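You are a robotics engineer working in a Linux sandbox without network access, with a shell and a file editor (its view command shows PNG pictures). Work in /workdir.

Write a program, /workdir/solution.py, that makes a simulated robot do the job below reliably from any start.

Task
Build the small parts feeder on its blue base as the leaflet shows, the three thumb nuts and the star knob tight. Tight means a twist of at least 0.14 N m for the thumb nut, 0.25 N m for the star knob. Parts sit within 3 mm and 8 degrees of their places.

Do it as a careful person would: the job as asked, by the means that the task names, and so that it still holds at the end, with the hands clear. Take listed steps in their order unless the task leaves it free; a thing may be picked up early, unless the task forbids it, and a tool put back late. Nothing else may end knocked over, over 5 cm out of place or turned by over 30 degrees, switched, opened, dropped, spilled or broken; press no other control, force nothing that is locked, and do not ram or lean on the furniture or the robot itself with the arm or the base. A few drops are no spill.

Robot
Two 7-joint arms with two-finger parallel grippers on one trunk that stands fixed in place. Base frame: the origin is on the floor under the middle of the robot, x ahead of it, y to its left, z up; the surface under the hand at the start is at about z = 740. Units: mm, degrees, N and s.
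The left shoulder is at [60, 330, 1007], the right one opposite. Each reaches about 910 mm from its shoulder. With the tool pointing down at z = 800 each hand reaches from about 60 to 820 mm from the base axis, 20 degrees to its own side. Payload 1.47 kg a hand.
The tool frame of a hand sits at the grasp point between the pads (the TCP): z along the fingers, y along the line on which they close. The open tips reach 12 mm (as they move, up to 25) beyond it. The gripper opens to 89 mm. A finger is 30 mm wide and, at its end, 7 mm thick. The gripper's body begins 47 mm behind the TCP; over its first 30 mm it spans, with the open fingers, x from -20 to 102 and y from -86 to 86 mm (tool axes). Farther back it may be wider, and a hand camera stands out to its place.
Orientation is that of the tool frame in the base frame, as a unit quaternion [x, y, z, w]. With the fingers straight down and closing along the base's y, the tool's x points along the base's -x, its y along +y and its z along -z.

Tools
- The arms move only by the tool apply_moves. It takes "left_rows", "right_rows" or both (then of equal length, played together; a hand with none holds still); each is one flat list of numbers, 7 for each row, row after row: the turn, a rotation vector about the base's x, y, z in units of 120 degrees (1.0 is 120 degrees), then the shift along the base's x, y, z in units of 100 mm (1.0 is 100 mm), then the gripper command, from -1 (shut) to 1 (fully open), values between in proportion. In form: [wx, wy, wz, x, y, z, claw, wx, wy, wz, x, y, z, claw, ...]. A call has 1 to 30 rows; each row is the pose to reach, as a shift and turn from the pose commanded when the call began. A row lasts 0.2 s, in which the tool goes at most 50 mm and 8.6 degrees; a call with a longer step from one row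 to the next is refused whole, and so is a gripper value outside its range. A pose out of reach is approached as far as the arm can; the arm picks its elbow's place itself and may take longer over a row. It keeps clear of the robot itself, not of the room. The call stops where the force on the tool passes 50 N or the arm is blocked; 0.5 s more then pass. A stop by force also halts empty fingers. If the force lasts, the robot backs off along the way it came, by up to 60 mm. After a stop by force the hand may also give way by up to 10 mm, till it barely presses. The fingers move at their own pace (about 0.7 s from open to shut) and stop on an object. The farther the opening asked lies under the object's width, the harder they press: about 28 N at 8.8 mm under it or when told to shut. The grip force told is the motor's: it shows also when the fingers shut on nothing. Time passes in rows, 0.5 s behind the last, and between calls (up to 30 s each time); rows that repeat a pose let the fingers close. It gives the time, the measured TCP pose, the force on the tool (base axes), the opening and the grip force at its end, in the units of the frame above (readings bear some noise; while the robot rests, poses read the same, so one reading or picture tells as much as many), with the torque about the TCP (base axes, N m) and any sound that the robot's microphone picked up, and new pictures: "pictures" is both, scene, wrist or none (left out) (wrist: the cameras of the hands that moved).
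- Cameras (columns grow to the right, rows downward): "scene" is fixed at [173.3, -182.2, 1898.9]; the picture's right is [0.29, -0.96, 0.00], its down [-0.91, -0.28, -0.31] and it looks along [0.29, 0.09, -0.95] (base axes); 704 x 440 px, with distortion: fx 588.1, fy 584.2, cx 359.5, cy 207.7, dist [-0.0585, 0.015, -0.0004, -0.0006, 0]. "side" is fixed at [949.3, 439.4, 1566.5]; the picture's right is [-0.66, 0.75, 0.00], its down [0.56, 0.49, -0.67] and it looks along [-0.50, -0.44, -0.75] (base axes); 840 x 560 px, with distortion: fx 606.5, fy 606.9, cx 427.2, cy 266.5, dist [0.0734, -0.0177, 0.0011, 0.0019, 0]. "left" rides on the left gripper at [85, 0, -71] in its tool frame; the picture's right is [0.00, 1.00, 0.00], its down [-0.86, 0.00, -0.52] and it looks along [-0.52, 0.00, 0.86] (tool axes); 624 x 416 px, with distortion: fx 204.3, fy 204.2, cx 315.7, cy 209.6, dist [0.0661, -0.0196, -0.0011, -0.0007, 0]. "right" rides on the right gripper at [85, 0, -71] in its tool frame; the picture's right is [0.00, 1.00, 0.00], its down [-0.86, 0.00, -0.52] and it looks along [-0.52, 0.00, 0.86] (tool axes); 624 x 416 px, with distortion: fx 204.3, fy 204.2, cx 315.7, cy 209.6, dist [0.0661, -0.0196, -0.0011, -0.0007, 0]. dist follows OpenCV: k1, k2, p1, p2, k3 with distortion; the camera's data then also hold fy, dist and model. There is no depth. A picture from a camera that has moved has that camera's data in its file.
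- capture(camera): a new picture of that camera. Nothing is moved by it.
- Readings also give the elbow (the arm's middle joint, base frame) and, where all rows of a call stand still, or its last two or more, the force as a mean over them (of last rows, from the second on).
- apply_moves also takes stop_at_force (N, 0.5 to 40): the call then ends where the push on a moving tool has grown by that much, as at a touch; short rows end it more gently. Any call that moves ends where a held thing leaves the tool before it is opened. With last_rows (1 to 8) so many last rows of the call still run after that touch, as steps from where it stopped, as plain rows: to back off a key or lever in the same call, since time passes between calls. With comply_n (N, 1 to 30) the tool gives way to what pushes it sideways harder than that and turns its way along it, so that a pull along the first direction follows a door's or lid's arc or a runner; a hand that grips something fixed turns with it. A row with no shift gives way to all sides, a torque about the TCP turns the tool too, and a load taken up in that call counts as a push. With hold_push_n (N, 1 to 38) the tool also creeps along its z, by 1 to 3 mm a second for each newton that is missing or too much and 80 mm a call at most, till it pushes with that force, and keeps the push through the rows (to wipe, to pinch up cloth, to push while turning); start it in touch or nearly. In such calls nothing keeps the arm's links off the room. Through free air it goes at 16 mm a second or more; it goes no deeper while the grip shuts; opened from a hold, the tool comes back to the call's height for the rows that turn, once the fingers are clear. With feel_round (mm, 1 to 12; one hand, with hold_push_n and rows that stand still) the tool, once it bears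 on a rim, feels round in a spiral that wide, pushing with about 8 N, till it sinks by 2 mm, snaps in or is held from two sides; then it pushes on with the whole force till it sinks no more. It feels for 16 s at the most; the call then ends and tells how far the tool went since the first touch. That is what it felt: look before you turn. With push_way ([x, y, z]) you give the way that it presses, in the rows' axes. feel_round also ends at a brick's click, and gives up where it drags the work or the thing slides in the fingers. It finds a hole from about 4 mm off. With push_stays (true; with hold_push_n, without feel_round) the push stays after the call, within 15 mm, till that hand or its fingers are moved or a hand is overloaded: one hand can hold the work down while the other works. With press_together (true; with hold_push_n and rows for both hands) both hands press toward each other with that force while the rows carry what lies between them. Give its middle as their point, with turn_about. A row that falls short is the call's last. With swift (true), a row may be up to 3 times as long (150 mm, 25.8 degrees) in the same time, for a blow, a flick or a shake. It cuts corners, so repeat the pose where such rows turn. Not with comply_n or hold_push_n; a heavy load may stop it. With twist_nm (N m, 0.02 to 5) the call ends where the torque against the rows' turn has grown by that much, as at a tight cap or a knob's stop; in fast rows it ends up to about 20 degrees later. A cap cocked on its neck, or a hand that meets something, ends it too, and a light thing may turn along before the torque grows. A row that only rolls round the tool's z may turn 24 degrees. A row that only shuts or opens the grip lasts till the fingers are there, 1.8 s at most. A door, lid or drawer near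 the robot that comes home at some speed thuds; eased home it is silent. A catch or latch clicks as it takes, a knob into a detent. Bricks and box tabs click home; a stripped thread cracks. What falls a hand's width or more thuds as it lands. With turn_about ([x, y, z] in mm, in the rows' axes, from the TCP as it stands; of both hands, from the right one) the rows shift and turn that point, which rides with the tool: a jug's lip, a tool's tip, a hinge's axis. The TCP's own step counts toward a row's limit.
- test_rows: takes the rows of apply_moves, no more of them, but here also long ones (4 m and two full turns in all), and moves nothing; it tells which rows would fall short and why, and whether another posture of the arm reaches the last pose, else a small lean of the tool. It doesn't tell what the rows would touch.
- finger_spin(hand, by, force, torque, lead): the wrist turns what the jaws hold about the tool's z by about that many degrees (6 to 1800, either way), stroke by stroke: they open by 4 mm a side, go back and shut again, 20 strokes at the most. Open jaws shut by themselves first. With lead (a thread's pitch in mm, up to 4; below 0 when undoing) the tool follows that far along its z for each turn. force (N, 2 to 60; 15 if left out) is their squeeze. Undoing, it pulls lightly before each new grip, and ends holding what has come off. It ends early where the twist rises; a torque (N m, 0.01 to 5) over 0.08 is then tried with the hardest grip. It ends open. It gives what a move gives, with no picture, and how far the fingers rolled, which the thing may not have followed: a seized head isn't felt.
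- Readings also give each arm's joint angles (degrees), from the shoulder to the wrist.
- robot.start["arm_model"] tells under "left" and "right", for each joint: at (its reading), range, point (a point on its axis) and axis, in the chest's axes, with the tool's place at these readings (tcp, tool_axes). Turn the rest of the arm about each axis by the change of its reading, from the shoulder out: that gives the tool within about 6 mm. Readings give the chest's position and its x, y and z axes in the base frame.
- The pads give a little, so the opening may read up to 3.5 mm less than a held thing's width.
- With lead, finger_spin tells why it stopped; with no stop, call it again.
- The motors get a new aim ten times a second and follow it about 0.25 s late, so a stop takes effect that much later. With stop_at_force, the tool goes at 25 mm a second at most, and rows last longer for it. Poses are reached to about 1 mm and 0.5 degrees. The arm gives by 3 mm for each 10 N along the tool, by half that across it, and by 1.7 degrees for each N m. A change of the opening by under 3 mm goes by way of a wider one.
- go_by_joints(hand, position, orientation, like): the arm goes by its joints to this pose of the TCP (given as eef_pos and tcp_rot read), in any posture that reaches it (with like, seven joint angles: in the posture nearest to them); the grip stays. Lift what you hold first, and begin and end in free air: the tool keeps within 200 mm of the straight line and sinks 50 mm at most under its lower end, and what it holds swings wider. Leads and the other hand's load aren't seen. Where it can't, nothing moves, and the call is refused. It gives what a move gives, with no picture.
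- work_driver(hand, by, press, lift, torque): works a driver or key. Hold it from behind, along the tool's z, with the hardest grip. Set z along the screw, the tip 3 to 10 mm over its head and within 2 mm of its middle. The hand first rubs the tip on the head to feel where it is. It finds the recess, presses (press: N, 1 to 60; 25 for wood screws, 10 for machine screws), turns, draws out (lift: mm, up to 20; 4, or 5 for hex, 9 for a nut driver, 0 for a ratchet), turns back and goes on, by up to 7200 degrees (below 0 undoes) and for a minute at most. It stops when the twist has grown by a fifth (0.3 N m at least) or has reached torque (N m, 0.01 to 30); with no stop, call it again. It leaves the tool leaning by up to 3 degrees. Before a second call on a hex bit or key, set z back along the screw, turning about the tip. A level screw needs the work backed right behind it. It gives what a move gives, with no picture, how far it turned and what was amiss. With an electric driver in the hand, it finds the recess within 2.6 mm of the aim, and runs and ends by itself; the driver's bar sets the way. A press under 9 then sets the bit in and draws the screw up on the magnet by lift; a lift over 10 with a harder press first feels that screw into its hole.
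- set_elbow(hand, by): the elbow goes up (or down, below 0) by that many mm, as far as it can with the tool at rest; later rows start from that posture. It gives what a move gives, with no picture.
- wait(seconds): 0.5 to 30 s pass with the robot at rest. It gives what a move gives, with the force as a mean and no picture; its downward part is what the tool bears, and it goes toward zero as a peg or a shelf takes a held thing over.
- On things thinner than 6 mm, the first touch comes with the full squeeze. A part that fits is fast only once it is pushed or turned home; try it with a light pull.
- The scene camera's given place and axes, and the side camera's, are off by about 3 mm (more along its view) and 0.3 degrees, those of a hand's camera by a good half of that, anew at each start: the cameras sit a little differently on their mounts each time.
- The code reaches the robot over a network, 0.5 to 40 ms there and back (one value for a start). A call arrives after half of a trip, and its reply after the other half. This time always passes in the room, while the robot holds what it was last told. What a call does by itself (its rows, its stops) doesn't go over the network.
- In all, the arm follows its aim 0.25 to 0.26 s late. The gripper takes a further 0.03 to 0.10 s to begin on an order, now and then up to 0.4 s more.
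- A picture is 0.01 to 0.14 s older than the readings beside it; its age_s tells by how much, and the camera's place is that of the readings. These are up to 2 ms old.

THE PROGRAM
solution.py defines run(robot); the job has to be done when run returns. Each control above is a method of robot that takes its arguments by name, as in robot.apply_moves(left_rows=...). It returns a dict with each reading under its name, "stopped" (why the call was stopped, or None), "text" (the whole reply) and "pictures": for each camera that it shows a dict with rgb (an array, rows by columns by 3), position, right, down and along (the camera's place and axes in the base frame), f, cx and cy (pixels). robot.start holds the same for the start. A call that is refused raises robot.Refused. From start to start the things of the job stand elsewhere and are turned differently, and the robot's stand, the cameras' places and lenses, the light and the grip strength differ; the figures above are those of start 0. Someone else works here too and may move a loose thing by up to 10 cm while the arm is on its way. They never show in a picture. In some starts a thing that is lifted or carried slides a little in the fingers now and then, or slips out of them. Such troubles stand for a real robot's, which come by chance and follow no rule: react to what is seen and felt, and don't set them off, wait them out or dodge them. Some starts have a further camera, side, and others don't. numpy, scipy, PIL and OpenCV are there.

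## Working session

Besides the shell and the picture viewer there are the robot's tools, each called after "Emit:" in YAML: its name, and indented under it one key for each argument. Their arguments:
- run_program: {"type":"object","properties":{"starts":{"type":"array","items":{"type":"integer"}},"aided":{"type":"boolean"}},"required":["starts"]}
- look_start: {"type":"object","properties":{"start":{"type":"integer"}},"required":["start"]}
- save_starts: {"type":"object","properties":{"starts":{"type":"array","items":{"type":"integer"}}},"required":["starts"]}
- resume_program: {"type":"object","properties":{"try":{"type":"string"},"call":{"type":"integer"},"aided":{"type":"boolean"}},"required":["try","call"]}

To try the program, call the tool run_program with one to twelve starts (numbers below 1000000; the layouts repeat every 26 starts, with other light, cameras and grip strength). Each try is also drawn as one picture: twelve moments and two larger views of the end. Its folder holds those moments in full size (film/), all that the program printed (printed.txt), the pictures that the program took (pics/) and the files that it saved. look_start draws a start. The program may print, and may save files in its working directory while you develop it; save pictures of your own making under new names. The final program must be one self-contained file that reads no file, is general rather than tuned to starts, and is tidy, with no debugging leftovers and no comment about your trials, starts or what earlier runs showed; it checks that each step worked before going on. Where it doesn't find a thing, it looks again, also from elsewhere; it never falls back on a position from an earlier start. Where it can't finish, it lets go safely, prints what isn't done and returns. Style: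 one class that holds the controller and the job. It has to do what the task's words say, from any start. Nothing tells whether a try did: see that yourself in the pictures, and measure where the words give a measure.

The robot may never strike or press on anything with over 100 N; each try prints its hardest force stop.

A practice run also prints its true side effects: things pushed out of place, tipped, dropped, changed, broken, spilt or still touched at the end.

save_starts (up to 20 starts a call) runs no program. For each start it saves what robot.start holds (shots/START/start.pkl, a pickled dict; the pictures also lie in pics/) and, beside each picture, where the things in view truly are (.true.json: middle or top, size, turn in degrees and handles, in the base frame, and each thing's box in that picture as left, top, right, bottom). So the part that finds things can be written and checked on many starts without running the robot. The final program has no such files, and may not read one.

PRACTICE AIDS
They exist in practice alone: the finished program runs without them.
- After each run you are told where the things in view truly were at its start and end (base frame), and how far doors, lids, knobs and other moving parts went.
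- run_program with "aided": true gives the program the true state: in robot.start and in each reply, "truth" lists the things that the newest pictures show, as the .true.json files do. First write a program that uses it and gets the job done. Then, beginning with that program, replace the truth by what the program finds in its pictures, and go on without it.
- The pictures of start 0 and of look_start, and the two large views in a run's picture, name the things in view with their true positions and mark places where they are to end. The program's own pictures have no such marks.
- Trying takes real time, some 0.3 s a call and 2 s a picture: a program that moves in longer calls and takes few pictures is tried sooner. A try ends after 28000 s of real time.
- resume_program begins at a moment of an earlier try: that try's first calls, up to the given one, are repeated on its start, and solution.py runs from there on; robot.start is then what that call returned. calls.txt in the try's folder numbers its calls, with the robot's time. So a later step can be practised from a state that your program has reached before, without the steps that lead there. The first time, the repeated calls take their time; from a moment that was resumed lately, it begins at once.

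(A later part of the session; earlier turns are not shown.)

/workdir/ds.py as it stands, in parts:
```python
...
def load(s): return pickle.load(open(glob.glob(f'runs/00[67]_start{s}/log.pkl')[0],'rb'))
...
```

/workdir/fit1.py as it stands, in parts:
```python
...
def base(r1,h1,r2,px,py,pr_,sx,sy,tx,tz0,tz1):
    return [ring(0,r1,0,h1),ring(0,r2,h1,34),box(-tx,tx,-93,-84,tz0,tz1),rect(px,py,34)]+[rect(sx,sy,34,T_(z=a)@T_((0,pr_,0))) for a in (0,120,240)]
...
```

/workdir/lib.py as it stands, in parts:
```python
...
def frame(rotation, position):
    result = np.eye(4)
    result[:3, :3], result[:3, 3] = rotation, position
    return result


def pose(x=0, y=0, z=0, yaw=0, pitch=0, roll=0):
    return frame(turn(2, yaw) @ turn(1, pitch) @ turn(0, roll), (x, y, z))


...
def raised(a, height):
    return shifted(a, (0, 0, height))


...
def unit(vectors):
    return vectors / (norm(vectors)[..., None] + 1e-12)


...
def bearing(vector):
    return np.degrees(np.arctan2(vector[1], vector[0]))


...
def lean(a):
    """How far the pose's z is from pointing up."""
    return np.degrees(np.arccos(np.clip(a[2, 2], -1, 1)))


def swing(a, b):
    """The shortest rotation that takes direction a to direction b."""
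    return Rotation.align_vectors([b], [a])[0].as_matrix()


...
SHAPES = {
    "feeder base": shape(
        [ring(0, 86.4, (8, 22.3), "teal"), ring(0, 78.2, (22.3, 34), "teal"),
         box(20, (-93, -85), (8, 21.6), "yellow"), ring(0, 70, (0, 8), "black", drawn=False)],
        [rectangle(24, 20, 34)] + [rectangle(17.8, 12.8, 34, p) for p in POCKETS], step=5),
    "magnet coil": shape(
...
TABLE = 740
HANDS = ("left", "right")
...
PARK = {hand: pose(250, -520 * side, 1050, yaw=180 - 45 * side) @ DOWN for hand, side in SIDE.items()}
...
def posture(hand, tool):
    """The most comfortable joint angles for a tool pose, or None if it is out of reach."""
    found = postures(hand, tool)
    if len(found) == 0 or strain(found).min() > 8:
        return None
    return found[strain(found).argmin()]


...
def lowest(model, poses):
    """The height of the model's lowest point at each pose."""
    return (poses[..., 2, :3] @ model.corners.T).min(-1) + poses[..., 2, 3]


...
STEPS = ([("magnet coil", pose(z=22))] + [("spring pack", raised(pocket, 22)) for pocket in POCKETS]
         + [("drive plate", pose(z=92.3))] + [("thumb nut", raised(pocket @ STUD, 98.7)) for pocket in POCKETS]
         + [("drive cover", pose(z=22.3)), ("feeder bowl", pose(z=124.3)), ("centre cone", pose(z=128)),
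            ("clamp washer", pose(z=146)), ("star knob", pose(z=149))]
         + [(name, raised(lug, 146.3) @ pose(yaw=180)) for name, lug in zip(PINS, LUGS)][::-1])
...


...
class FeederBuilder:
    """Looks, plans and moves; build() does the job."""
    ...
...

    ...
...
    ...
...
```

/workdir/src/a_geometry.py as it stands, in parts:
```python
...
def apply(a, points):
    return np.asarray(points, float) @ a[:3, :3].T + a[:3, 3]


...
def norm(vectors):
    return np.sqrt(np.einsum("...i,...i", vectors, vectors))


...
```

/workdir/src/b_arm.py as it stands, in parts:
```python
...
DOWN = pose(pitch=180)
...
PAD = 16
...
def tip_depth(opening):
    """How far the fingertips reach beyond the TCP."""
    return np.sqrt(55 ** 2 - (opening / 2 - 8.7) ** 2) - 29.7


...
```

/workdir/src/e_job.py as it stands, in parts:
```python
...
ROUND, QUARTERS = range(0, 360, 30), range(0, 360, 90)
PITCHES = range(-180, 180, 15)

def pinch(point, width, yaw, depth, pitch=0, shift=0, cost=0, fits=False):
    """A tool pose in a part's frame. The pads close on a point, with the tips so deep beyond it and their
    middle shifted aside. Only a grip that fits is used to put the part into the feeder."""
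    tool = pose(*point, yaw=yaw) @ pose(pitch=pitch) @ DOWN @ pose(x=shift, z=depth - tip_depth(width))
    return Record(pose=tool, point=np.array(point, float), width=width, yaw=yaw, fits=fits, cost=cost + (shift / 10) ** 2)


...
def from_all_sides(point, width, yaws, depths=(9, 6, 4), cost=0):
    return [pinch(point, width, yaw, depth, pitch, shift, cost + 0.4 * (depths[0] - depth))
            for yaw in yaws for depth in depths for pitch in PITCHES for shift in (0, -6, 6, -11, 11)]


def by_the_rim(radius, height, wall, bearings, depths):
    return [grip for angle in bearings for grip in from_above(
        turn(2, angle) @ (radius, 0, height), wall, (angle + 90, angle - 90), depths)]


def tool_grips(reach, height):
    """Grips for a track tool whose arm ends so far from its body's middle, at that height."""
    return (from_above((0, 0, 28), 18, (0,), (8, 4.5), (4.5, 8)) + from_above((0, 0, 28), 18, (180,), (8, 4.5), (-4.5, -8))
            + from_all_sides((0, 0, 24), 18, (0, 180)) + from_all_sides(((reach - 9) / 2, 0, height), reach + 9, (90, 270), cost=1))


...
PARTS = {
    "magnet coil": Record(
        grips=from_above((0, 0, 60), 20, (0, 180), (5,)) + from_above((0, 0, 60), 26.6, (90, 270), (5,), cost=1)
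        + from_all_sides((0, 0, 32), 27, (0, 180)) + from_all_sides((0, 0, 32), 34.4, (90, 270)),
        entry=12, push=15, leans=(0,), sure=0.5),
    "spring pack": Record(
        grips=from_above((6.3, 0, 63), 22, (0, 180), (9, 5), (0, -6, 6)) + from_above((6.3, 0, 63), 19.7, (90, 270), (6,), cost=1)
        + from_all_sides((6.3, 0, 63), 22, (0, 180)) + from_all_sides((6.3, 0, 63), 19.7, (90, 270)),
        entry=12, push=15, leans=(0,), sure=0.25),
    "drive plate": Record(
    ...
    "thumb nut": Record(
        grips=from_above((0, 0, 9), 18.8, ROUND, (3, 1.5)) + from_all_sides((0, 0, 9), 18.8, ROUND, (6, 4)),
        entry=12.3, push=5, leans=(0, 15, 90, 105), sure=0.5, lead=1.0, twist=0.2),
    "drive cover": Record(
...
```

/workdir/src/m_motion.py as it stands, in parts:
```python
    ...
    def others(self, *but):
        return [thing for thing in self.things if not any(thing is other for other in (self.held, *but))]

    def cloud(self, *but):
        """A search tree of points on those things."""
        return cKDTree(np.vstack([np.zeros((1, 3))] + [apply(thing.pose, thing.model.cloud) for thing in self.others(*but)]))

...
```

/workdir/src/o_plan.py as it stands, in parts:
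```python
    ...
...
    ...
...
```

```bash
        self.floor = TABLE

    def named(self, name):
        """The loose things of one kind."""
        return [thing for thing in self.things if thing.name == name and thing.seat is None]

    def inspect(self, thing):
        """Look closely at a thing and correct its pose. Gives the views."""
        model, views = thing.model, self.look_at(thing, 3)
        place, thing.quality = find_at(model, apply(thing.pose, anchor_of(model)), views, self.solids(thing))
        if thing.quality > PARTS[thing.name].sure:
            thing.pose = place
        return views

    def locate(self, thing):
        """Make sure of a loose thing's pose; where it is gone, search near by and then everywhere."""
        sure = PARTS[thing.name].sure
        views = self.inspect(thing)
        last = thing.pose[:2, 3]
        for aside in (None, 0, 60, -40):
            if thing.quality > sure:
                return
            self.things = self.others(thing)
            area = np.clip(last + [(-160, -160), (160, 160)], *self.area) if aside is None else self.area
            views = views if aside is None else self.overview(aside)
            guesses = self.spot(thing.name, views, area)
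            self.things.append(thing)
            for guess in guesses:
                if thing.quality <= sure and guess.quality > sure / 3:
                    thing.pose = guess.pose
                    self.use(self.nearest_hand(thing.pose))
                    self.inspect(thing)
        if thing.quality <= sure:
            raise RuntimeError(f"the {thing.name} is not to be found")

    def nearest_hand(self, place):
        return min(HANDS, key=lambda hand: norm(place[:3, 3] - SHOULDER[hand]) - 60 * (hand == self.hand))
E
cat > src/o_plan.py <<'E'

    # ------------------------------------------------------------ planning

    def clearance(self, tool, opening, cloud, way_out):
        """How close the hand comes to a cloud's points at a pose and on its way out from there."""
        points = cloud.data[cloud.query_ball_point(apply(tool, (0, 0, -90)), 200)]
        places = [tool] + [shifted(tool, way) for way in way_out]
        near = np.vstack([apply(inverse(place), points) for place in places])
        near = near[(np.abs(near[:, 1]) < 100) & (near[:, 0] > -60) & (near[:, 0] < 115) & (near[:, 2] < 35)]
        return distance(gripper(opening), near).min(initial=10)

    def effort(self, hand, tool, grip, cloud):
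        """What it costs a hand to work at a pose, and how wide it may open there; None if it cannot."""
        joints = posture(hand, tool)
        low = (HAND_CORNERS @ tool[2, :3]).min() + tool[2, 3] - TABLE
        tips = tool[2, 3] + tool[2, 2] * tip_depth(grip.width) - PAD * abs(tool[2, 0]) - (grip.width / 2 + 12) * abs(tool[2, 1])
        if joints is None or low < 6 or tips < TABLE + 0.45 or posture(hand, raised(tool, 70)) is None:
            return None
        arm = arm_balls(skeleton(hand, joints)[0])
        if (np.minimum(cloud.query(arm[:, :3])[0], arm[:, 2] - TABLE) - arm[:, 3]).min() < 5:
            return None
        way_out = [-tool[:3, 2] * 10] + [(0, 0, height) - tool[:3, 2] * BACK_OFF for height in (0, 25, 60)]
        options = []
        for gap in (7, 4, 2.5):
            room = min(self.clearance(tool, opening, cloud, way) for opening, way in ((grip.width + 2 * gap, way_out), (grip.width, [])))
            if room > 0.4:
                options.append((strain(joints) / 2 + 4 / (0.5 + room) + 4 / gap + 1 / (0.5 + tips - TABLE), grip.width + 2 * gap))
            if room > 3:
                break
        return Record(cost=min(options)[0], opening=min(options)[1], joints=joints, tool=tool) if options else None

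    def pickups(self, thing, grips, cloud, hands=HANDS):
        """The ways to take a thing by those grips, as records of hand, grip and effort."""
        own = cKDTree(apply(thing.pose, thing.model.cloud))
        for grip, hand in itertools.product(grips, hands):
            tool = thing.pose @ grip.pose
            take = self.effort(hand, tool, grip, cloud) if tool[2, 2] < -0.17 and abs(tool[2, 1]) < 0.6 else None
            if take and (grip.fits and lean(thing.pose) < 9 or self.clearance(tool, take.opening, own, [-tool[:3, 2] * BACK_OFF]) > 0.5):
                yield Record(hand=hand, grip=grip, take=take, cost=grip.cost + take.cost + 6 * abs(tool[2, 1]) + 0.7 * (hand != self.hand))

    def plan_fit(self, thing, seat, *but):
        """The best way to take a thing straight to its seat, or None."""
        cloud, known, best = self.cloud(thing, *but), {}, None
        grips = [grip for grip in PARTS[thing.name].grips if grip.fits]
        for move, place in itertools.product(self.pickups(thing, grips, cloud), alike(thing.model, seat)):
            tool = place @ move.grip.pose
            key = (move.hand, *tool.round(1).ravel())
            if key not in known:
                known[key] = self.effort(move.hand, tool, move.grip, cloud)
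            leave = known[key]
            if leave:
                cost = move.cost + leave.cost + np.abs(leave.joints - move.take.joints).max() / 150
                if best is None or cost < best.cost:
                    best = Record(**{**vars(move), "cost": cost}, leave=leave, goal=place)
        return best

    def free_spots(self, thing, cloud):
        """Bare places on the table that the hand nearest to the base reaches well, the handiest first."""
        grid = grid_over(self.area + np.outer((1, -1), (1, 1)) * (35 + thing.model.radius / 2), 15, TABLE).reshape(-1, 3)
        room = cKDTree(cloud.data[:, :2]).query(grid[:, :2])[0] - min(thing.model.radius, 25 + thing.model.radius * 0.8)
        shoulder = min(SHOULDER.values(), key=lambda point: norm(point - self.base.pose[:3, 3]))
        reach = norm((grid - shoulder)[:, :2])
        costs = 120 / np.maximum(room, 1) + norm(grid - thing.pose[:3, 3]) / 400 + norm(grid - self.base.pose[:3, 3]) / 400
        spots = []
        for index in np.argsort(costs):
            if room[index] > 15 and 230 < reach[index] < 650 and all(norm(grid[index] - spot) > 60 for spot, _ in spots):
                spots.append((grid[index], costs[index]))
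        return spots[:14]

    def releases(self, thing, grip):
        """Poses over the origin in which a thing can be let go better off than it lies now, with their costs."""
        now = lean(thing.pose)
        for tilt, sign in itertools.product(PARTS[thing.name].leans, (1, -1)):
            place = pose(pitch=tilt * sign) @ pose(yaw=-grip.yaw)
            tool = place @ grip.pose
            if tool[2, 2] < -0.17 and (tilt == 0 < sign or 0 < tilt < now - 40):
                tips = tool[2, 3] + tool[2, 2] * tip_depth(grip.width) - PAD * abs(tool[2, 0])
                rest = 0.5 - lowest(thing.model, place)
                height = max(rest, 1.5 - tips, 7 - (HAND_CORNERS @ tool[2, :3]).min() - tool[2, 3])
                if height < rest + 6:
                    yield raised(place, height), (height - rest) / 1.5 + tilt % 90 / 10 + 20 * (tilt > 45) + 2 * (1 + tool[2, 2])

    def plan_rest(self, thing, *but):
        """The best way to put a thing on a free spot, upright or nearer to it, or None."""
        cloud, best = self.cloud(thing, *but), None
        spots = self.free_spots(thing, cloud)
        ends = [(grip.cost + cost, grip, place) for grip in PARTS[thing.name].grips
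                if (thing.pose @ grip.pose)[2, 2] < -0.17 for place, cost in self.releases(thing, grip)]
        for floor, grip, place in sorted(ends, key=lambda end: end[0] + 2 * (thing.pose @ end[1].pose)[2, 2]):
            if best and floor + 6 > best.cost:
                continue
            for move in self.pickups(thing, [grip], cloud):
                for (spot, toll), yaw in itertools.product(spots, ROUND):
                    cost = floor - grip.cost + move.cost + toll + 2 * (1 + move.take.tool[2, 2])
                    if best and cost + 1.5 > best.cost:
                        break
                    goal = pose(*spot, yaw=yaw) @ place
                    leave = self.effort(move.hand, goal @ grip.pose, grip, cloud)
                    if leave:
                        cost += leave.cost + np.abs(leave.joints - move.take.joints).max() / 150
                        if best is None or cost < best.cost:
                            best = Record(**{**vars(move), "cost": cost}, leave=leave, goal=goal)
        return best
E
cat > src/p_work.py <<'E'

    # ------------------------------------------------------------ handling

    def holding(self):
        return abs(self.opening() - self.held.grip.width + 1) < max(3, 0.12 * self.held.grip.width)

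    def pick(self, thing, move):
        """Take a thing and lift it clear. True if it is in the hand."""
        self.use(move.hand)
        tool = move.take.tool
        ready = tool @ pose(z=-BACK_OFF)
        if not self.travel(self.hover_over(ready)):
            return False
        view = self.snap()
        self.set_claw(move.take.opening)
        self.glide(ready)
        self.settle(ready, 0.6)
        if not self.shift(tool[:3, 2] * BACK_OFF, 5, stop_at_force=8):
            self.shift(-tool[:3, 2] * BACK_OFF)
            self.rise()
            return False
        self.settle(tool, 0.6)
        miss = apply(inverse(self.tool()), apply(thing.pose, move.grip.point)) - apply(inverse(move.grip.pose), move.grip.point)
        self.set_claw(0)
        self.held, thing.grip, thing.grasp = thing, move.grip, shifted(inverse(move.grip.pose), miss * (1, 0, 1))
        self.snap()
        if self.holding():
            self.shift((0, 0, 12), 4, stop_at_force=25)
            self.rise()
        if self.holding():
            return True
        self.let_go(move.take.opening)
        return False

    def let_go(self, opening):
        """Open the hand and draw it back into free air."""
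        thing, self.held = self.held, None
        thing.pose = self.tool() @ thing.grasp
        self.set_claw(opening)
        self.shift(-self.tool()[:3, 2] * BACK_OFF, 8)
        self.rise()

    def set_down(self, thing, move):
        tool = move.goal @ inverse(thing.grasp)
        if not self.travel(self.hover_over(tool)):
            raise RuntimeError(f"no free way to put the {thing.name} down")
        self.glide(raised(tool, 10))
        self.settle(raised(tool, 10), 0.8)
        self.shift((0, 0, -10.5), 3, stop_at_force=5)
        self.let_go(move.leave.opening)

    def check_grasp(self, view):
        thing = self.held
        place = self.tool() @ thing.grasp
        pivot = frame(thing.grip.pose[:3, :3], thing.grip.point)
        found = refine(thing.model, place, [view], (3, 2, 1.5, 1, 0.7), (2, 0.3, 2, 0.5, 3, 0.5), view.covers[:8], pivot=pivot)
        return difference(inverse(self.tool()) @ found @ pivot, thing.grasp @ pivot)

    def insert(self, thing, move):
        """Put the held part into its seat."""
        part, seat = PARTS[thing.name], move.goal
        tool = seat @ inverse(thing.grasp)
        if not self.travel(self.hover_over(raised(tool, part.entry - 15))):
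            raise RuntimeError(f"no free way to the seat of the {thing.name}")
        self.check_grasp(self.snap())
        ready = raised(tool, part.entry + 4)
        self.glide(ready, 15)
        self.settle(ready, 0.25, thing.grasp[:3, 3])
        self.snap()

        def gap():
            return self.tool()[2, 3] - tool[2, 3]

        threaded = hasattr(part, "lead")
        stop = 4 if thing.name == "clamp washer" else -2
        self.shift((0, 0, stop - part.entry - 4), 2, stop_at_force=5)
        if gap() > max(stop, 0) + 2 and not threaded:
            self.stay(3, hold_push_n=10, feel_round=3)
        if stop < 0:
            self.stay(6, hold_push_n=part.push)
        if threaded:
            self.snap()
            for _ in range(6):
                reply = self.note(self.robot.finger_spin(hand=self.hand, by=1800, force=15, torque=part.twist, lead=part.lead))
                self.aim[self.hand] = self.tool()
                if "twist" in str(reply["stopped"]) or gap() < 0.5:
                    break
        self.snap()
        self.let_go(move.leave.opening)

    def fit(self, name, seat):
        """Carry out one step of the leaflet."""
        for _ in range(8):
            place = self.base.pose @ seat
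            options = [(self.plan_fit(thing, place), thing) for thing in self.named(name)]
            move, thing = min(options, key=lambda option: option[0].cost if option[0] else 1000 + lean(option[1].pose))
            self.use(move.hand if move else self.nearest_hand(thing.pose))
            self.locate(thing)
            thing.pose = squared(thing.model, thing.pose)
            move = self.plan_fit(thing, place)
            if move:
                if self.pick(thing, move):
                    self.insert(thing, move)
                    self.verify(thing, move.goal)
                    return
            else:
                move = self.plan_rest(thing)
                if not move:
                    raise RuntimeError(f"the {name} cannot be gripped where it lies")
                if self.pick(thing, move):
                    self.set_down(thing, move)
        raise RuntimeError(f"the {name} would not go in")

    def verify(self, thing, goal):
        views = self.look_at(thing, 3)
        self.base.pose = refine(self.base.model, self.base.pose, views, (2, 1.5, 1, 0.7), (1, 1, 0.1, 0.1, 0.1, 1), self.solids(self.base))
        thing.pose = refine(thing.model, goal, views, (3, 2, 1.5, 1, 0.7), (3, 3, 3, 2, 2, 5 if thing.model.period else 0.01), self.solids(thing))
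        thing.seat = inverse(self.base.pose) @ thing.pose

    def build(self):
        done = 0
        try:
            self.survey()
            for name, seat in STEPS:
                self.fit(name, seat)
                done += 1
        except (RuntimeError, self.robot.Refused) as trouble:
            print(f"Stopped: {trouble}. Not done: {', '.join(name for name, _ in STEPS[done:])}.")
        self.park()


def run(robot):
    FeederBuilder(robot).build()
E
python3 - <<'E'
p='/workdir/src/c_camera.py';s=open(p).read()
s=s.replace('''def develop(view, table, solids):
    """Add to a view its colour bins, gradients and edge field, leaving out what the solids cover."""
    view.free = free_pixels(view, solids)''','''def develop(view, table):
    """Add to a view its colour bins, gradients and edge field, leaving out what the robot covers."""
    view.free = free_pixels(view, view.covers)''')
open(p,'w').write(s)
p='/workdir/vdev.py';s=open(p).read()
s=s.replace("for v in V: develop(v,ref[v.camera],robot_solids(v.st,v.camera));","for v in V: v.covers=robot_solids(v.st,v.camera);develop(v,ref[v.camera]);")
open(p,'w').write(s)
p='/workdir/src/b_arm.py';s=open(p).read()
s=s.replace('''def skeleton(hand, joints):''','''HAND_CORNERS = np.vstack([line for s in gripper(45)[4:] for line in outline(s)])


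def skeleton(hand, joints):''')
s=s.replace("PAD = 16\n","PAD = 16\nBACK_OFF = 18\n")
open(p,'w').write(s)
p='/workdir/src/e_job.py';s=open(p).read()
s=s.replace('''def vantages(''','''def squared(model, place):
    """A pose that looks the same, with a round thing's y axis level."""
    return place @ pose(yaw=bearing(place[2, :2])) if model.period == 0 and 9 < lean(place) < 171 else place


def vantages(''')
open(p,'w').write(s)
E
cat > build.py <<'E'
import sys,glob
src=''.join(open(f).read() for f in sorted(glob.glob('/workdir/src/*.py')))
if len(sys.argv)>1 and sys.argv[1]=='final': open('/workdir/solution.py','w').write(src)
else:
    open('/workdir/lib.py','w').write(src)
    open('/workdir/solution.py','w').write(src+'\n\n'+open('/workdir/dev_tail.py').read()+(open(sys.argv[1]).read() if len(sys.argv)>1 else ''))
print(src.count('\n'),'lines')
E
cat > dev_tail.py <<'E'
# ---- development recorder
import pickle, time, traceback, copy
np.set_printoptions(suppress=True, precision=2, linewidth=200)
LOG = []; TRACE = []; CUR = {}
def say(*a):
    b = CUR.get('b'); t = b.reading['t'] if b else 0
    TRACE.append(f"{t:7.1f} #{len(LOG)} " + ' '.join(str(x) for x in a))
def flush():
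    open('trace.txt', 'w').write('\n'.join(TRACE) + '\n'); pickle.dump(LOG, open('log.pkl', 'wb'))
def brief(T): return f"[{T[0,3]:.1f} {T[1,3]:.1f} {T[2,3]:.1f} y{bearing(T[:,0]):.1f} t{lean(T):.1f}]"
def state(b):
    return dict(things=[{k: v for k, v in vars(t).items() if k != 'model'} for t in b.things], mounts=dict(b.mounts), tints=dict(b.tints), hand=b.hand,
                held=next((i for i, t in enumerate(b.things) if t is b.held), None), area=b.area, aim=dict(b.aim), claw=dict(b.claw), floor=b.floor,
                reading={k: v for k, v in b.reading.items() if k not in ('pictures', 'arm_model', 'truth')})
class Rec:
    def __init__(s, r): s.r = r; s.start = r.start; s.Refused = r.Refused; s.truth = {}
    def __getattr__(s, n):
        def f(**k):
            try: r = getattr(s.r, n)(**k)
            except s.Refused as e:
                say('REFUSED', n, e); raise
            e = dict(n=n, k=k, r={a: v for a, v in r.items() if a != 'pictures'})
            if n == 'capture':
                p = dict(r['pictures'][k['camera']]); p['png'] = cv2.imencode('.png', p.pop('rgb'))[1]; e['pic'] = p; e['state'] = state(CUR['b'])
                s.last = r.get('truth') or []
            LOG.append(e)
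            opts = {a: v for a, v in k.items() if not a.endswith('_rows') and a not in ('position', 'orientation', 'like', 'hand', 'camera')}
            if n != 'capture' and (r.get('stopped') or n == 'finger_spin' or 'hold_push_n' in k or 'stop_at_force' in k or 'sound' in str(r.get('text')).lower() or 'twist_nm' in k):
                h = CUR['b'].hand
                extra = [l for l in r['text'].split('\n') if not l.startswith(('left_', 'right_', 't:', 'chest'))]
                say('  ', n, opts, 'pos', r[h + '_eef_pos'], 'F', r[h + '_wrist_force'], 'M', r[h + '_ft_torque'], 'o', r[h + '_opening'], '|', ' '.join(extra)[:400])
            return r
        return f
def vs_truth(t):
    L = [x for x in getattr(CUR['b'].robot, 'last', []) if x['name'].endswith(t.name)]
    if not L: return ''
    c = apply(t.pose, t.model.centre); x = min(L, key=lambda x: norm(c - x['centre']))
    return f"truth d{(c - x['centre']).round(1)} y{x['yaw']} t{x['tilt']}"
def hook(name, after):
    f = getattr(FeederBuilder, name, None)
    if f is None: return
    def g(self, *a, **k):
        c = time.process_time(); r = f(self, *a, **k); m = after(self, r, *a)
        if m is not None: say(name, m, f'({time.process_time() - c:.1f}s)')
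        return r
    setattr(FeederBuilder, name, g)
def mv(m): return 'None' if not m else f"{m.hand} c{m.cost:.1f} w{m.grip.width} take{brief(m.take.tool)} o{m.take.opening:.0f} leave{brief(m.leave.tool)} o{m.leave.opening:.0f} goal{brief(m.goal)}"
hook('spot', lambda b, r, n, *a: n + ' ' + '; '.join(f'q{t.quality:.2f}{brief(t.pose)}' for t in r))
hook('calibrate', lambda b, r, *a: f"{len(r)} views base{brief(b.base.pose)} " + ' '.join(f'{c}{difference(m, np.eye(4)).round(2)}' for c, m in b.mounts.items()))
hook('inspect', lambda b, r, t, *a: f'{t.name} {b.hand} {len(r)}v q{t.quality:.2f}{brief(t.pose)} {vs_truth(t)}')
hook('plan_fit', lambda b, r, t, *a: f'{t.name} {mv(r)}')
hook('plan_rest', lambda b, r, t, *a: f'{t.name} {mv(r)}')
hook('pick', lambda b, r, t, *a: f"{t.name} {r} o{b.opening():.1f} F{b.reading[b.hand + '_wrist_force']} M{b.reading[b.hand + '_ft_torque']}")
hook('check_grasp', lambda b, r, *a: f'{r} o{b.opening():.1f}')
hook('travel', lambda b, r, g: None if r else 'FAILED ' + brief(g))
hook('settle', lambda b, r, g, tol, p=(0, 0, 0): f"{difference(b.tool() @ pose(*p), g @ pose(*p))}" if tol < 0.5 else None)
hook('let_go', lambda b, r, *a: '')
hook('verify', lambda b, r, t, g, *a: f"{t.name} {r} off{difference(t.pose, g)} base{brief(b.base.pose)} {vs_truth(t)}")
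def fitted(b, r, n, *a):
    flush(); return f'=== {n} done'
hook('fit', fitted)
def run(robot):
    b = CUR['b'] = FeederBuilder(Rec(robot))
    try: b.build()
    except Exception: say(traceback.format_exc()); print(traceback.format_exc()[-300:])
    say('END'); flush(); print('t', b.reading['t'], 'cpu', round(time.process_time()))
E
python3 build.py && time python3 -c "
from lib import *
print({k:len(p.grips) for k,p in PARTS.items()})"
```

```text
1589 lines
{'magnet coil': 1444, 'spring pack': 1454, 'drive plate': 1452, 'thumb nut': 2904, 'drive cover': 24, 'feeder bowl': 20, 'centre cone': 2892, 'clamp washer': 24, 'star knob': 2166, 'light gate': 1448, 'air jet': 1448, 'track wiper': 1448}
real	0m4.081s
user	0m3.190s
sys	0m0.748s
```

```bash
cd /workdir && export OMP_NUM_THREADS=1 OPENBLAS_NUM_THREADS=1; cat > plantest.py <<'E'
from lib import *
import pickle,sys,time,ds
np.set_printoptions(suppress=True,precision=1,linewidth=200)
def brief(T): return f"[{T[0,3]:.0f} {T[1,3]:.0f} {T[2,3]:.0f} y{bearing(T[:,0]):.0f} t{lean(T):.0f}]"
class R:
    Refused=KeyError
    start=dict(pictures={})
for h in HANDS:
    R.start.update({h+'_eef_pos':PARK[h][:3,3],h+'_tcp_rot':Rotation.from_matrix(PARK[h][:3,:3]).as_quat(),h+'_joint angles':posture(h,PARK[h]),h+'_opening':89})
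for s in map(int,sys.argv[1:]):
    b=FeederBuilder(R);b.floor=TABLE
    for n,P,q in pickle.load(open(f'v/found{s}.pkl','rb')): b.things.append(Record(name=n,model=SHAPES[n],pose=P,quality=q,seat=None,grasp=None))
    b.base=b.things[0];w=b.named('holders')[0].pose[:2,3];b.area=w+[(-80,-405),(600,765)]
    print('==',s)
    for name,seat in STEPS:
        for leg in range(4):
            t0=time.time();place=b.base.pose@seat
            for t in b.named(name): t.pose=squared(t.model,t.pose)
            opts=[(b.plan_fit(t,place),t) for t in b.named(name)]
            m,t=min(opts,key=lambda o:o[0].cost if o[0] else 1000+lean(o[1].pose));fit=bool(m)
            if not m: m=b.plan_rest(t)
            if not m: print(name,'NO PLAN',brief(t.pose),f'{time.time()-t0:.1f}s');break
            if not fit or m.cost>9 or time.time()-t0>4 or 'v' in globals(): print(name,'fit' if fit else 'REST',brief(t.pose),m.hand,f'c{m.cost:.1f} g{m.grip.cost:.1f} w{m.grip.width} take{brief(m.take.tool)} c{m.take.cost:.1f} o{m.take.opening:.0f} leave{brief(m.leave.tool)} c{m.leave.cost:.1f} goal{brief(m.goal)} {time.time()-t0:.1f}s',flush=True)
            b.hand=m.hand;t.pose=m.goal
            if fit: break
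            tl=lean(t.pose);want=0 if tl<30 else 90
            if abs(tl-want)>1: t.pose=pose(*t.pose[:3,3])@frame(swing(t.pose[:3,2],unit(t.pose[:3,2]*(1,1,0)) if want else (0,0,1))@t.pose[:3,:3],(0,0,0))
            t.pose=raised(t.pose,TABLE-lowest(t.model,t.pose))
        t.pose=m.goal if m and fit else place;t.seat=seat
E
(python3 plantest.py 26 43 > v/e0.txt 2>&1 &  python3 plantest.py 40 49 > v/e1.txt 2>&1; wait); cat v/e0.txt v/e1.txt
```

```text
== 26
spring pack REST [361 -184 752 y-76 t91] right c11.0 g1.6 w19.7 take[423 -176 771 y14 t164] c1.5 o34 leave[672 -547 803 y60 t105] c1.1 goal[676 -526 740 y-30 t0] 4.2s
thumb nut REST [347 125 741 y-117 t0] right c5.5 g0.4 w18.8 take[353 125 769 y-177 t180] c1.4 o33 leave[319 266 769 y-180 t180] c1.2 goal[313 266 740 y-120 t0] 4.3s
thumb nut REST [398 -135 745 y-83 t42] right c8.1 g1.2 w18.8 take[396 -119 771 y97 t177] c1.5 o33 leave[406 -144 771 y120 t135] c1.5 goal[403 -139 740 y-60 t0] 4.8s
thumb nut REST [228 -51 756 y-68 t176] right c31.1 g2.0 w18.8 take[219 -55 769 y-158 t176] c1.3 o33 leave[276 276 767 y150 t105] c1.3 goal[268 281 753 y-120 t105] 7.7s
thumb nut REST [268 281 749 y-20 t90] right c9.1 g1.2 w18.8 take[251 291 769 y150 t180] c1.2 o33 leave[280 274 766 y150 t105] c1.3 goal[268 281 742 y-30 t15] 1.5s
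light gate REST [585 -286 749 y-176 t87] right c9.7 g2.2 w43.2 take[575 -322 766 y91 t108] c1.4 o57 leave[519 -461 777 y90 t165] c1.1 goal[531 -476 740 y180 t0] 1.9s
air jet REST [417 -19 741 y-94 t0] right c5.6 g1.0 w34.5 take[413 -27 782 y176 t165] c1.1 o48 leave[466 144 782 y180 t165] c1.0 goal[470 153 740 y-90 t0] 3.3s
track wiper REST [582 -200 739 y153 t0] right c6.9 g0.0 w18 take[586 -202 778 y-27 t165] c2.9 o32 leave[528 -466 780 y-120 t165] c1.1 goal[530 -462 740 y60 t0] 1.8s
== 43
spring pack REST [232 -35 752 y20 t91] right c10.4 g1.2 w19.7 take[212 34 769 y-70 t119] c2.0 o34 leave[286 -524 812 y-60 t150] c1.0 goal[272 -512 740 y30 t0] 4.3s
thumb nut NO PLAN [304 -315 751 y94 t92] 2.3s
thumb nut REST [225 115 757 y146 t162] right c28.2 g1.2 w18.8 take[210 125 765 y-34 t108] c1.7 o33 leave[285 279 769 y-30 t180] c1.2 goal[283 280 750 y33 t90] 2.3s
thumb nut REST [283 280 749 y-30 t90] right c10.6 g1.2 w18.8 take[266 290 769 y150 t180] c1.2 o33 leave[270 280 766 y-0 t105] c1.8 goal[283 280 742 y180 t15] 3.2s
track wiper NO PLAN [339 -193 752 y81 t89] 0.5s
== 40
spring pack REST [448 -160 749 y-3 t53] left c7.2 g0.0 w19.7 take[458 -112 802 y87 t173] c1.6 o34 leave[463 161 812 y120 t120] c1.1 goal[450 170 740 y30 t0] 3.1s
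thumb nut fit [312 -15 749 y130 t0] left c2.9 g0.0 w18.8 take[312 -15 780 y-80 t180] c1.4 o33 leave[515 -36 870 y-30 t180] c1.2 goal[514 -36 839 y-180 t0] 6.4s
air jet REST [234 -85 749 y95 t90] left c11.8 g3.4 w34.5 take[208 -79 770 y-175 t165] c1.4 o48 leave[454 206 766 y-150 t105] c1.2 goal[439 188 740 y120 t0] 3.4s
== 49
thumb nut fit [428 82 748 y170 t0] left c3.2 g0.0 w18.8 take[428 82 780 y170 t180] c1.6 o33 leave[615 14 870 y-150 t180] c1.2 goal[614 14 839 y-150 t0] 6.3s
thumb nut REST [622 -79 755 y-140 t175] left c33.8 g2.0 w18.8 take[632 -83 768 y-20 t175] c3.0 o27 leave[431 403 767 y120 t105] c1.3 goal[427 410 753 y22 t105] 8.2s
thumb nut REST [427 410 749 y29 t90] left c8.9 g1.2 w18.8 take[417 428 769 y120 t180] c1.2 o33 leave[434 414 766 y120 t105] c1.3 goal[427 425 742 y-60 t15] 1.8s
air jet NO PLAN [515 -95 749 y-44 t90] 0.5s
track wiper NO PLAN [455 -197 748 y-94 t87] 1.0s
```

```bash
cd /workdir && export OMP_NUM_THREADS=1 OPENBLAS_NUM_THREADS=1; cat > dbg1.py <<'E'
import sys
src=open('plantest.py').read().split('for s in map')[0];exec(src)
def world(s):
    b=FeederBuilder(R);b.floor=TABLE
    for n,P,q in pickle.load(open(f'v/found{s}.pkl','rb')): b.things.append(Record(name=n,model=SHAPES[n],pose=P,quality=q,seat=None,grasp=None))
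    b.base=b.things[0];w=b.named('holders')[0].pose[:2,3];b.area=w+[(-80,-405),(600,765)];return b
if __name__=='__main__':
  for s,n,xy in ((26,'thumb nut',(347,125)),(26,'air jet',(417,-19)),(43,'thumb nut',(304,-315)),(43,'track wiper',(339,-193)),(49,'air jet',(515,-95)),(49,'track wiper',(455,-197))):
    b=world(s);t=min(b.named(n),key=lambda t:norm(t.pose[:2,3]-xy));t.pose=squared(t.model,t.pose);c=b.cloud(t)
    P=list(b.pickups(t,PARTS[n].grips,c))
    print(s,n,brief(t.pose),'low',lowest(t.model,t.pose).round(1),len(P),sum(p.grip.fits for p in P),sorted({(p.hand[0],p.grip.width,round(180-lean(p.take.tool))) for p in P}), [ (o.name,round(cKDTree(apply(o.pose,o.model.cloud)).query(apply(t.pose,t.model.cloud))[0].min())) for o in b.others(t) if cKDTree(apply(o.pose,o.model.cloud)).query(apply(t.pose,t.model.cloud))[0].min()<40])
E
python3 dbg1.py
```

```text
26 thumb nut [347 125 741 y-117 t0] low 741.0 164 0 [('l', 18.8, 0), ('l', 18.8, 15), ('l', 18.8, 30), ('l', 18.8, 45), ('l', 18.8, 60), ('r', 18.8, 0), ('r', 18.8, 15), ('r', 18.8, 30), ('r', 18.8, 45), ('r', 18.8, 60)] [('holders', 7)]
26 air jet [417 -19 741 y-94 t0] low 741.0 526 16 [('l', 18, 0), ('l', 18, 15), ('l', 18, 30), ('l', 18, 45), ('l', 18, 60), ('l', 34.5, 0), ('l', 34.5, 15), ('l', 34.5, 30), ('l', 34.5, 45), ('l', 34.5, 60), ('r', 18, 0), ('r', 18, 15), ('r', 18, 30), ('r', 18, 45), ('r', 34.5, 0), ('r', 34.5, 15), ('r', 34.5, 30), ('r', 34.5, 45), ('r', 34.5, 60)] [('feeder base', 25), ('spring pack', 32)]
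43 thumb nut [304 -315 751 y94 t92] low 741.0 49 0 [('l', 18.8, 2), ('l', 18.8, 17), ('l', 18.8, 32), ('r', 18.8, 2), ('r', 18.8, 13), ('r', 18.8, 17), ('r', 18.8, 28), ('r', 18.8, 32), ('r', 18.8, 43), ('r', 18.8, 58), ('r', 18.8, 73)] [('holders', 4), ('clamp washer', 30)]
43 track wiper [339 -193 752 y81 t89] low 740.5 0 0 [] [('holders', 1)]
49 air jet [515 -95 749 y-44 t90] low 739.9 0 0 [] [('feeder base', 3), ('holders', 9)]
49 track wiper [455 -197 748 y-94 t87] low 739.3 0 0 [] [('holders', 3)]
```

```bash
cd /workdir && export OMP_NUM_THREADS=1 OPENBLAS_NUM_THREADS=1; python3 - <<'E'
p='src/e_job.py';s=open(p).read()
s=s.replace('''def pinch(point, width, yaw, depth, pitch=0, shift=0, cost=0, fits=False):''','''def pinch(point, width, yaw, depth, pitch=0, shift=0, cost=0, fits=False, roll=0):''')
s=s.replace('''    tool = pose(*point, yaw=yaw) @ pose(pitch=pitch) @ DOWN''','''    tool = pose(*point, yaw=yaw, roll=roll) @ pose(pitch=pitch) @ DOWN''')
s=s.replace('''def by_the_rim(''','''def when_lying(point, width, yaws, roll=0):
    """Shallow grips for drawing a lying part out of a tight place; rolled by 90 degrees, they close on its ends."""
    return [pinch(point, width, yaw, depth, pitch, shift, 3 - 0.4 * depth, roll=roll)
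            for yaw in yaws for depth in (5, 2, -0.5) for pitch in PITCHES[::2] for shift in (0, -6, 6, -11, 11)]


def by_the_rim(''')
s=s.replace('''+ from_all_sides(((reach - 9) / 2, 0, height), reach + 9, (90, 270), cost=1))''','''+ from_all_sides(((reach - 9) / 2, 0, height), reach + 9, (90, 270), cost=1)
            + when_lying((0, 0, 17), 34, (0, 180), 90) + when_lying((0, 0, 4), 18, (90, 270)))''')
s=s.replace('''+ from_all_sides((6.3, 0, 63), 19.7, (90, 270)),''','''+ from_all_sides((6.3, 0, 63), 19.7, (90, 270))
        + when_lying((0, 0, 8), 33, (90, 270)) + when_lying((6.3, 0, 63), 19.7, (90, 270)),''')
s=s.replace('''ROUND, (3, 1.5)) + from_all_sides((0, 0, 9), 18.8, ROUND, (6, 4)),''','''ROUND, (3, 1.5)) + from_all_sides((0, 0, 9), 18.8, ROUND, (6, 4))
        + when_lying((0, 0, 7.4), 14.7, (0, 180), 90) + when_lying((0, 0, 9), 18.8, QUARTERS),''')
open(p,'w').write(s)
p='src/o_plan.py';s=open(p).read()
a=s.index('    def releases(');b=s.index('    def plan_rest(')
s=s[:a]+'''    def releases(self, thing, grip):
        """Poses over the origin in which a thing can be let go, and their costs; last of all, as it lies now."""
        now = lean(thing.pose)
        turns = [(pose(pitch=tilt * sign) @ pose(yaw=-grip.yaw), tilt % 90 / 10 + 20 * (tilt > 45))
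                 for tilt in PARTS[thing.name].leans for sign in (1, -1) if tilt == 0 < sign or 0 < tilt < now - 40]
        for place, cost in turns + [(frame(thing.pose[:3, :3], (0, 0, 0)), 40)] * int(now > 9):
            tool = place @ grip.pose
            if tool[2, 2] < -0.17 and abs(tool[2, 1]) < 0.6:
                rest = 0.5 - lowest(thing.model, place)
                height = max(rest, 1.5 - lowest_tip(tool, grip.width), 7 - lowest_corner(tool))
                if height < rest + 6:
                    yield raised(place, height), cost + (height - rest) / 1.5 + 2 * (1 + tool[2, 2])

'''+s[b:]
s=s.replace('''        low = (HAND_CORNERS @ tool[2, :3]).min() + tool[2, 3] - TABLE
        tips = tool[2, 3] + tool[2, 2] * tip_depth(grip.width) - PAD * abs(tool[2, 0]) - (grip.width / 2 + 12) * abs(tool[2, 1])
        if joints is None or low < 6 or tips < TABLE + 0.45 or posture(hand, raised(tool, 70)) is None:
            return None
''','''        tips = lowest_tip(tool, grip.width)
        if joints is None or lowest_corner(tool) < TABLE + 6 or tips < TABLE + 0.45 or posture(hand, raised(tool, 70)) is None:
            return None
''')
open(p,'w').write(s)
p='src/b_arm.py';s=open(p).read()
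s=s.replace('''

def skeleton(hand, joints):''','''

def lowest_corner(tool):
    """The height of the hand's lowest point behind the fingers."""
    return (HAND_CORNERS @ tool[2, :3]).min() + tool[2, 3]


def lowest_tip(tool, width):
    """The height of the fingers' lowest point as they close on a width."""
    return tool[2, 3] + tool[2, 2] * tip_depth(width) - PAD * abs(tool[2, 0]) - (width / 2 + 12) * abs(tool[2, 1])


def skeleton(hand, joints):''')
open(p,'w').write(s)
E
python3 build.py; (python3 plantest.py 43 > v/e0.txt 2>&1 &  python3 plantest.py 49 45 > v/e1.txt 2>&1; wait); cat v/e0.txt v/e1.txt
```

```text
1607 lines
== 43
spring pack REST [232 -35 752 y20 t91] right c10.3 g1.4 w19.7 take[214 31 772 y110 t149] c1.5 o34 leave[265 -491 808 y-90 t120] c1.4 goal[272 -512 740 y-180 t0] 5.8s
thumb nut REST [304 -315 751 y94 t92] left c14.6 g3.6 w18.8 take[303 -299 776 y94 t178] c2.2 o33 leave[280 -445 764 y-30 t105] c1.9 goal[298 -455 742 y150 t15] 4.3s
thumb nut REST [225 115 757 y146 t162] right c28.2 g1.2 w18.8 take[210 125 765 y-34 t108] c1.7 o33 leave[285 279 769 y-30 t180] c1.2 goal[283 280 750 y33 t90] 2.1s
thumb nut REST [283 280 749 y-30 t90] right c10.6 g1.2 w18.8 take[266 290 769 y150 t180] c1.2 o33 leave[270 280 766 y-0 t105] c1.8 goal[283 280 742 y180 t15] 1.8s
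track wiper REST [339 -193 752 y81 t89] right c52.2 g4.4 w34 take[354 -202 780 y79 t145] c2.9 o48 leave[396 -480 780 y19 t145] c1.3 goal[395 -463 752 y21 t89] 11.4s
track wiper REST [395 -463 752 y19 t90] right c45.2 g1.0 w34 take[399 -480 772 y19 t175] c1.2 o48 leave[399 -495 772 y19 t175] c1.2 goal[395 -478 752 y19 t90] 0.6s
track wiper REST [395 -478 752 y19 t90] right c45.1 g1.0 w34 take[399 -495 772 y19 t175] c1.2 o48 leave[399 -510 772 y19 t175] c1.2 goal[395 -493 752 y19 t90] 0.6s
track wiper REST [395 -493 752 y19 t90] right c45.1 g1.0 w34 take[399 -510 772 y19 t175] c1.2 o48 leave[399 -510 772 y19 t175] c1.2 goal[395 -493 752 y19 t90] 0.6s
== 49
thumb nut fit [428 82 748 y170 t0] left c3.2 g0.0 w18.8 take[428 82 780 y170 t180] c1.6 o33 leave[615 14 870 y-150 t180] c1.2 goal[614 14 839 y-150 t0] 6.5s
thumb nut REST [622 -79 755 y-140 t175] left c33.8 g2.0 w18.8 take[632 -83 768 y-20 t175] c3.0 o27 leave[431 403 767 y120 t105] c1.3 goal[427 410 753 y22 t105] 10.6s
thumb nut REST [427 410 749 y29 t90] left c8.9 g1.2 w18.8 take[417 428 769 y120 t180] c1.2 o33 leave[434 414 766 y120 t105] c1.3 goal[427 425 742 y-60 t15] 1.2s
air jet REST [515 -95 749 y-44 t90] left c51.5 g3.4 w18 take[516 -93 775 y-133 t150] c3.4 o32 leave[644 284 775 y-103 t150] c1.2 goal[644 282 750 y-14 t90] 8.7s
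air jet REST [644 282 749 y-14 t90] left c9.5 g3.4 w34.5 take[660 316 768 y-106 t120] c1.5 o48 leave[652 279 777 y-90 t150] c1.1 goal[644 297 740 y0 t0] 1.2s
track wiper REST [455 -197 748 y-94 t87] left c47.6 g1.4 w34 take[470 -204 769 y86 t177] c1.7 o48 leave[661 284 770 y116 t177] c1.2 goal[644 283 750 y-64 t87] 1.7s
track wiper REST [644 283 749 y-64 t90] left c10.1 g3.0 w36 take[672 286 769 y26 t165] c1.7 o50 leave[635 317 768 y-90 t105] c1.2 goal[644 298 740 y-180 t0] 0.8s
== 45
magnet coil REST [808 52 740 y94 t0] right c9.9 g0.0 w34.4 take[797 51 783 y4 t135] c1.1 o48 leave[473 -595 784 y-120 t135] c1.1 goal[467 -605 740 y-30 t0] 3.5s
spring pack REST [669 108 741 y-97 t0] right c8.3 g0.0 w22 take[667 98 819 y83 t165] c1.0 o36 leave[465 -611 819 y60 t165] c1.0 goal[470 -602 740 y-120 t0] 7.1s
drive plate NO PLAN [516 302 741 y40 t0] 8.6s
thumb nut fit [576 -242 749 y4 t0] right c2.8 g0.0 w18.8 take[576 -242 780 y4 t180] c1.2 o33 leave[719 -115 870 y-12 t180] c1.2 goal[719 -115 838 y-12 t0] 6.3s
thumb nut fit [491 -146 749 y-92 t0] right c2.7 g0.0 w18.8 take[491 -146 780 y58 t180] c1.2 o33 leave[657 -44 870 y78 t180] c1.2 goal[657 -44 838 y-72 t0] 5.3s
feeder bowl REST [596 -475 741 y133 t0] right c5.2 g0.0 w3.5 take[522 -507 788 y113 t180] c1.0 o18 leave[539 -514 787 y60 t180] c1.0 goal[608 -554 740 y80 t0] 0.5s
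feeder bowl REST [608 -554 740 y80 t0] right c4.4 g0.0 w3.5 take[539 -514 787 y60 t180] c1.0 o18 leave[608 -474 787 y-0 t180] c1.0 goal[608 -554 740 y20 t0] 0.5s
feeder bowl REST [608 -554 740 y20 t0] right c4.3 g0.0 w3.5 take[608 -474 787 y-0 t180] c1.0 o18 leave[677 -514 787 y-60 t180] c1.0 goal[608 -554 740 y-40 t0] 0.5s
feeder bowl REST [608 -554 740 y-40 t0] right c4.3 g0.0 w3.5 take[677 -514 787 y-60 t180] c1.0 o18 leave[677 -594 787 y-120 t180] c1.0 goal[608 -554 740 y-100 t0] 0.4s
centre cone NO PLAN [887 14 766 y42 t133] 5.7s
star knob REST [623 170 741 y42 t0] right c6.0 g0.0 w37.8 take[620 168 779 y42 t165] c1.0 o52 leave[651 -461 778 y-60 t165] c1.1 goal[653 -464 740 y-60 t0] 6.9s
light gate REST [639 -262 749 y140 t0] right c5.1 g0.0 w18 take[642 -264 788 y-40 t165] c1.3 o32 leave[653 -481 780 y-120 t165] c1.0 goal[655 -477 740 y60 t0] 1.6s
air jet REST [814 -238 740 y173 t0] right c5.3 g0.0 w18 take[810 -237 780 y-7 t165] c1.5 o32 leave[682 -475 780 y-60 t165] c1.0 goal[684 -479 740 y120 t0] 0.4s
track wiper REST [777 -268 747 y-20 t0] right c4.9 g0.0 w18 take[773 -267 787 y-20 t165] c1.0 o32 leave[684 -474 780 y-90 t165] c1.0 goal[684 -478 740 y-90 t0] 0.6s
track wiper REST [684 -478 740 y-90 t0] right c4.1 g0.0 w18 take[684 -478 780 y90 t180] c1.0 o32 leave[684 -478 781 y30 t180] c1.0 goal[684 -478 740 y-150 t0] 0.4s
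track wiper REST [684 -478 740 y-150 t0] right c4.1 g0.0 w18 take[684 -478 780 y30 t180] c1.0 o32 leave[684 -478 781 y-30 t180] c1.0 goal[684 -478 740 y150 t0] 0.4s
track wiper REST [684 -478 740 y150 t0] right c4.1 g0.0 w18 take[684 -478 780 y-30 t180] c1.0 o32 leave[684 -478 781 y-90 t180] c1.0 goal[684 -478 740 y90 t0] 0.4s
```

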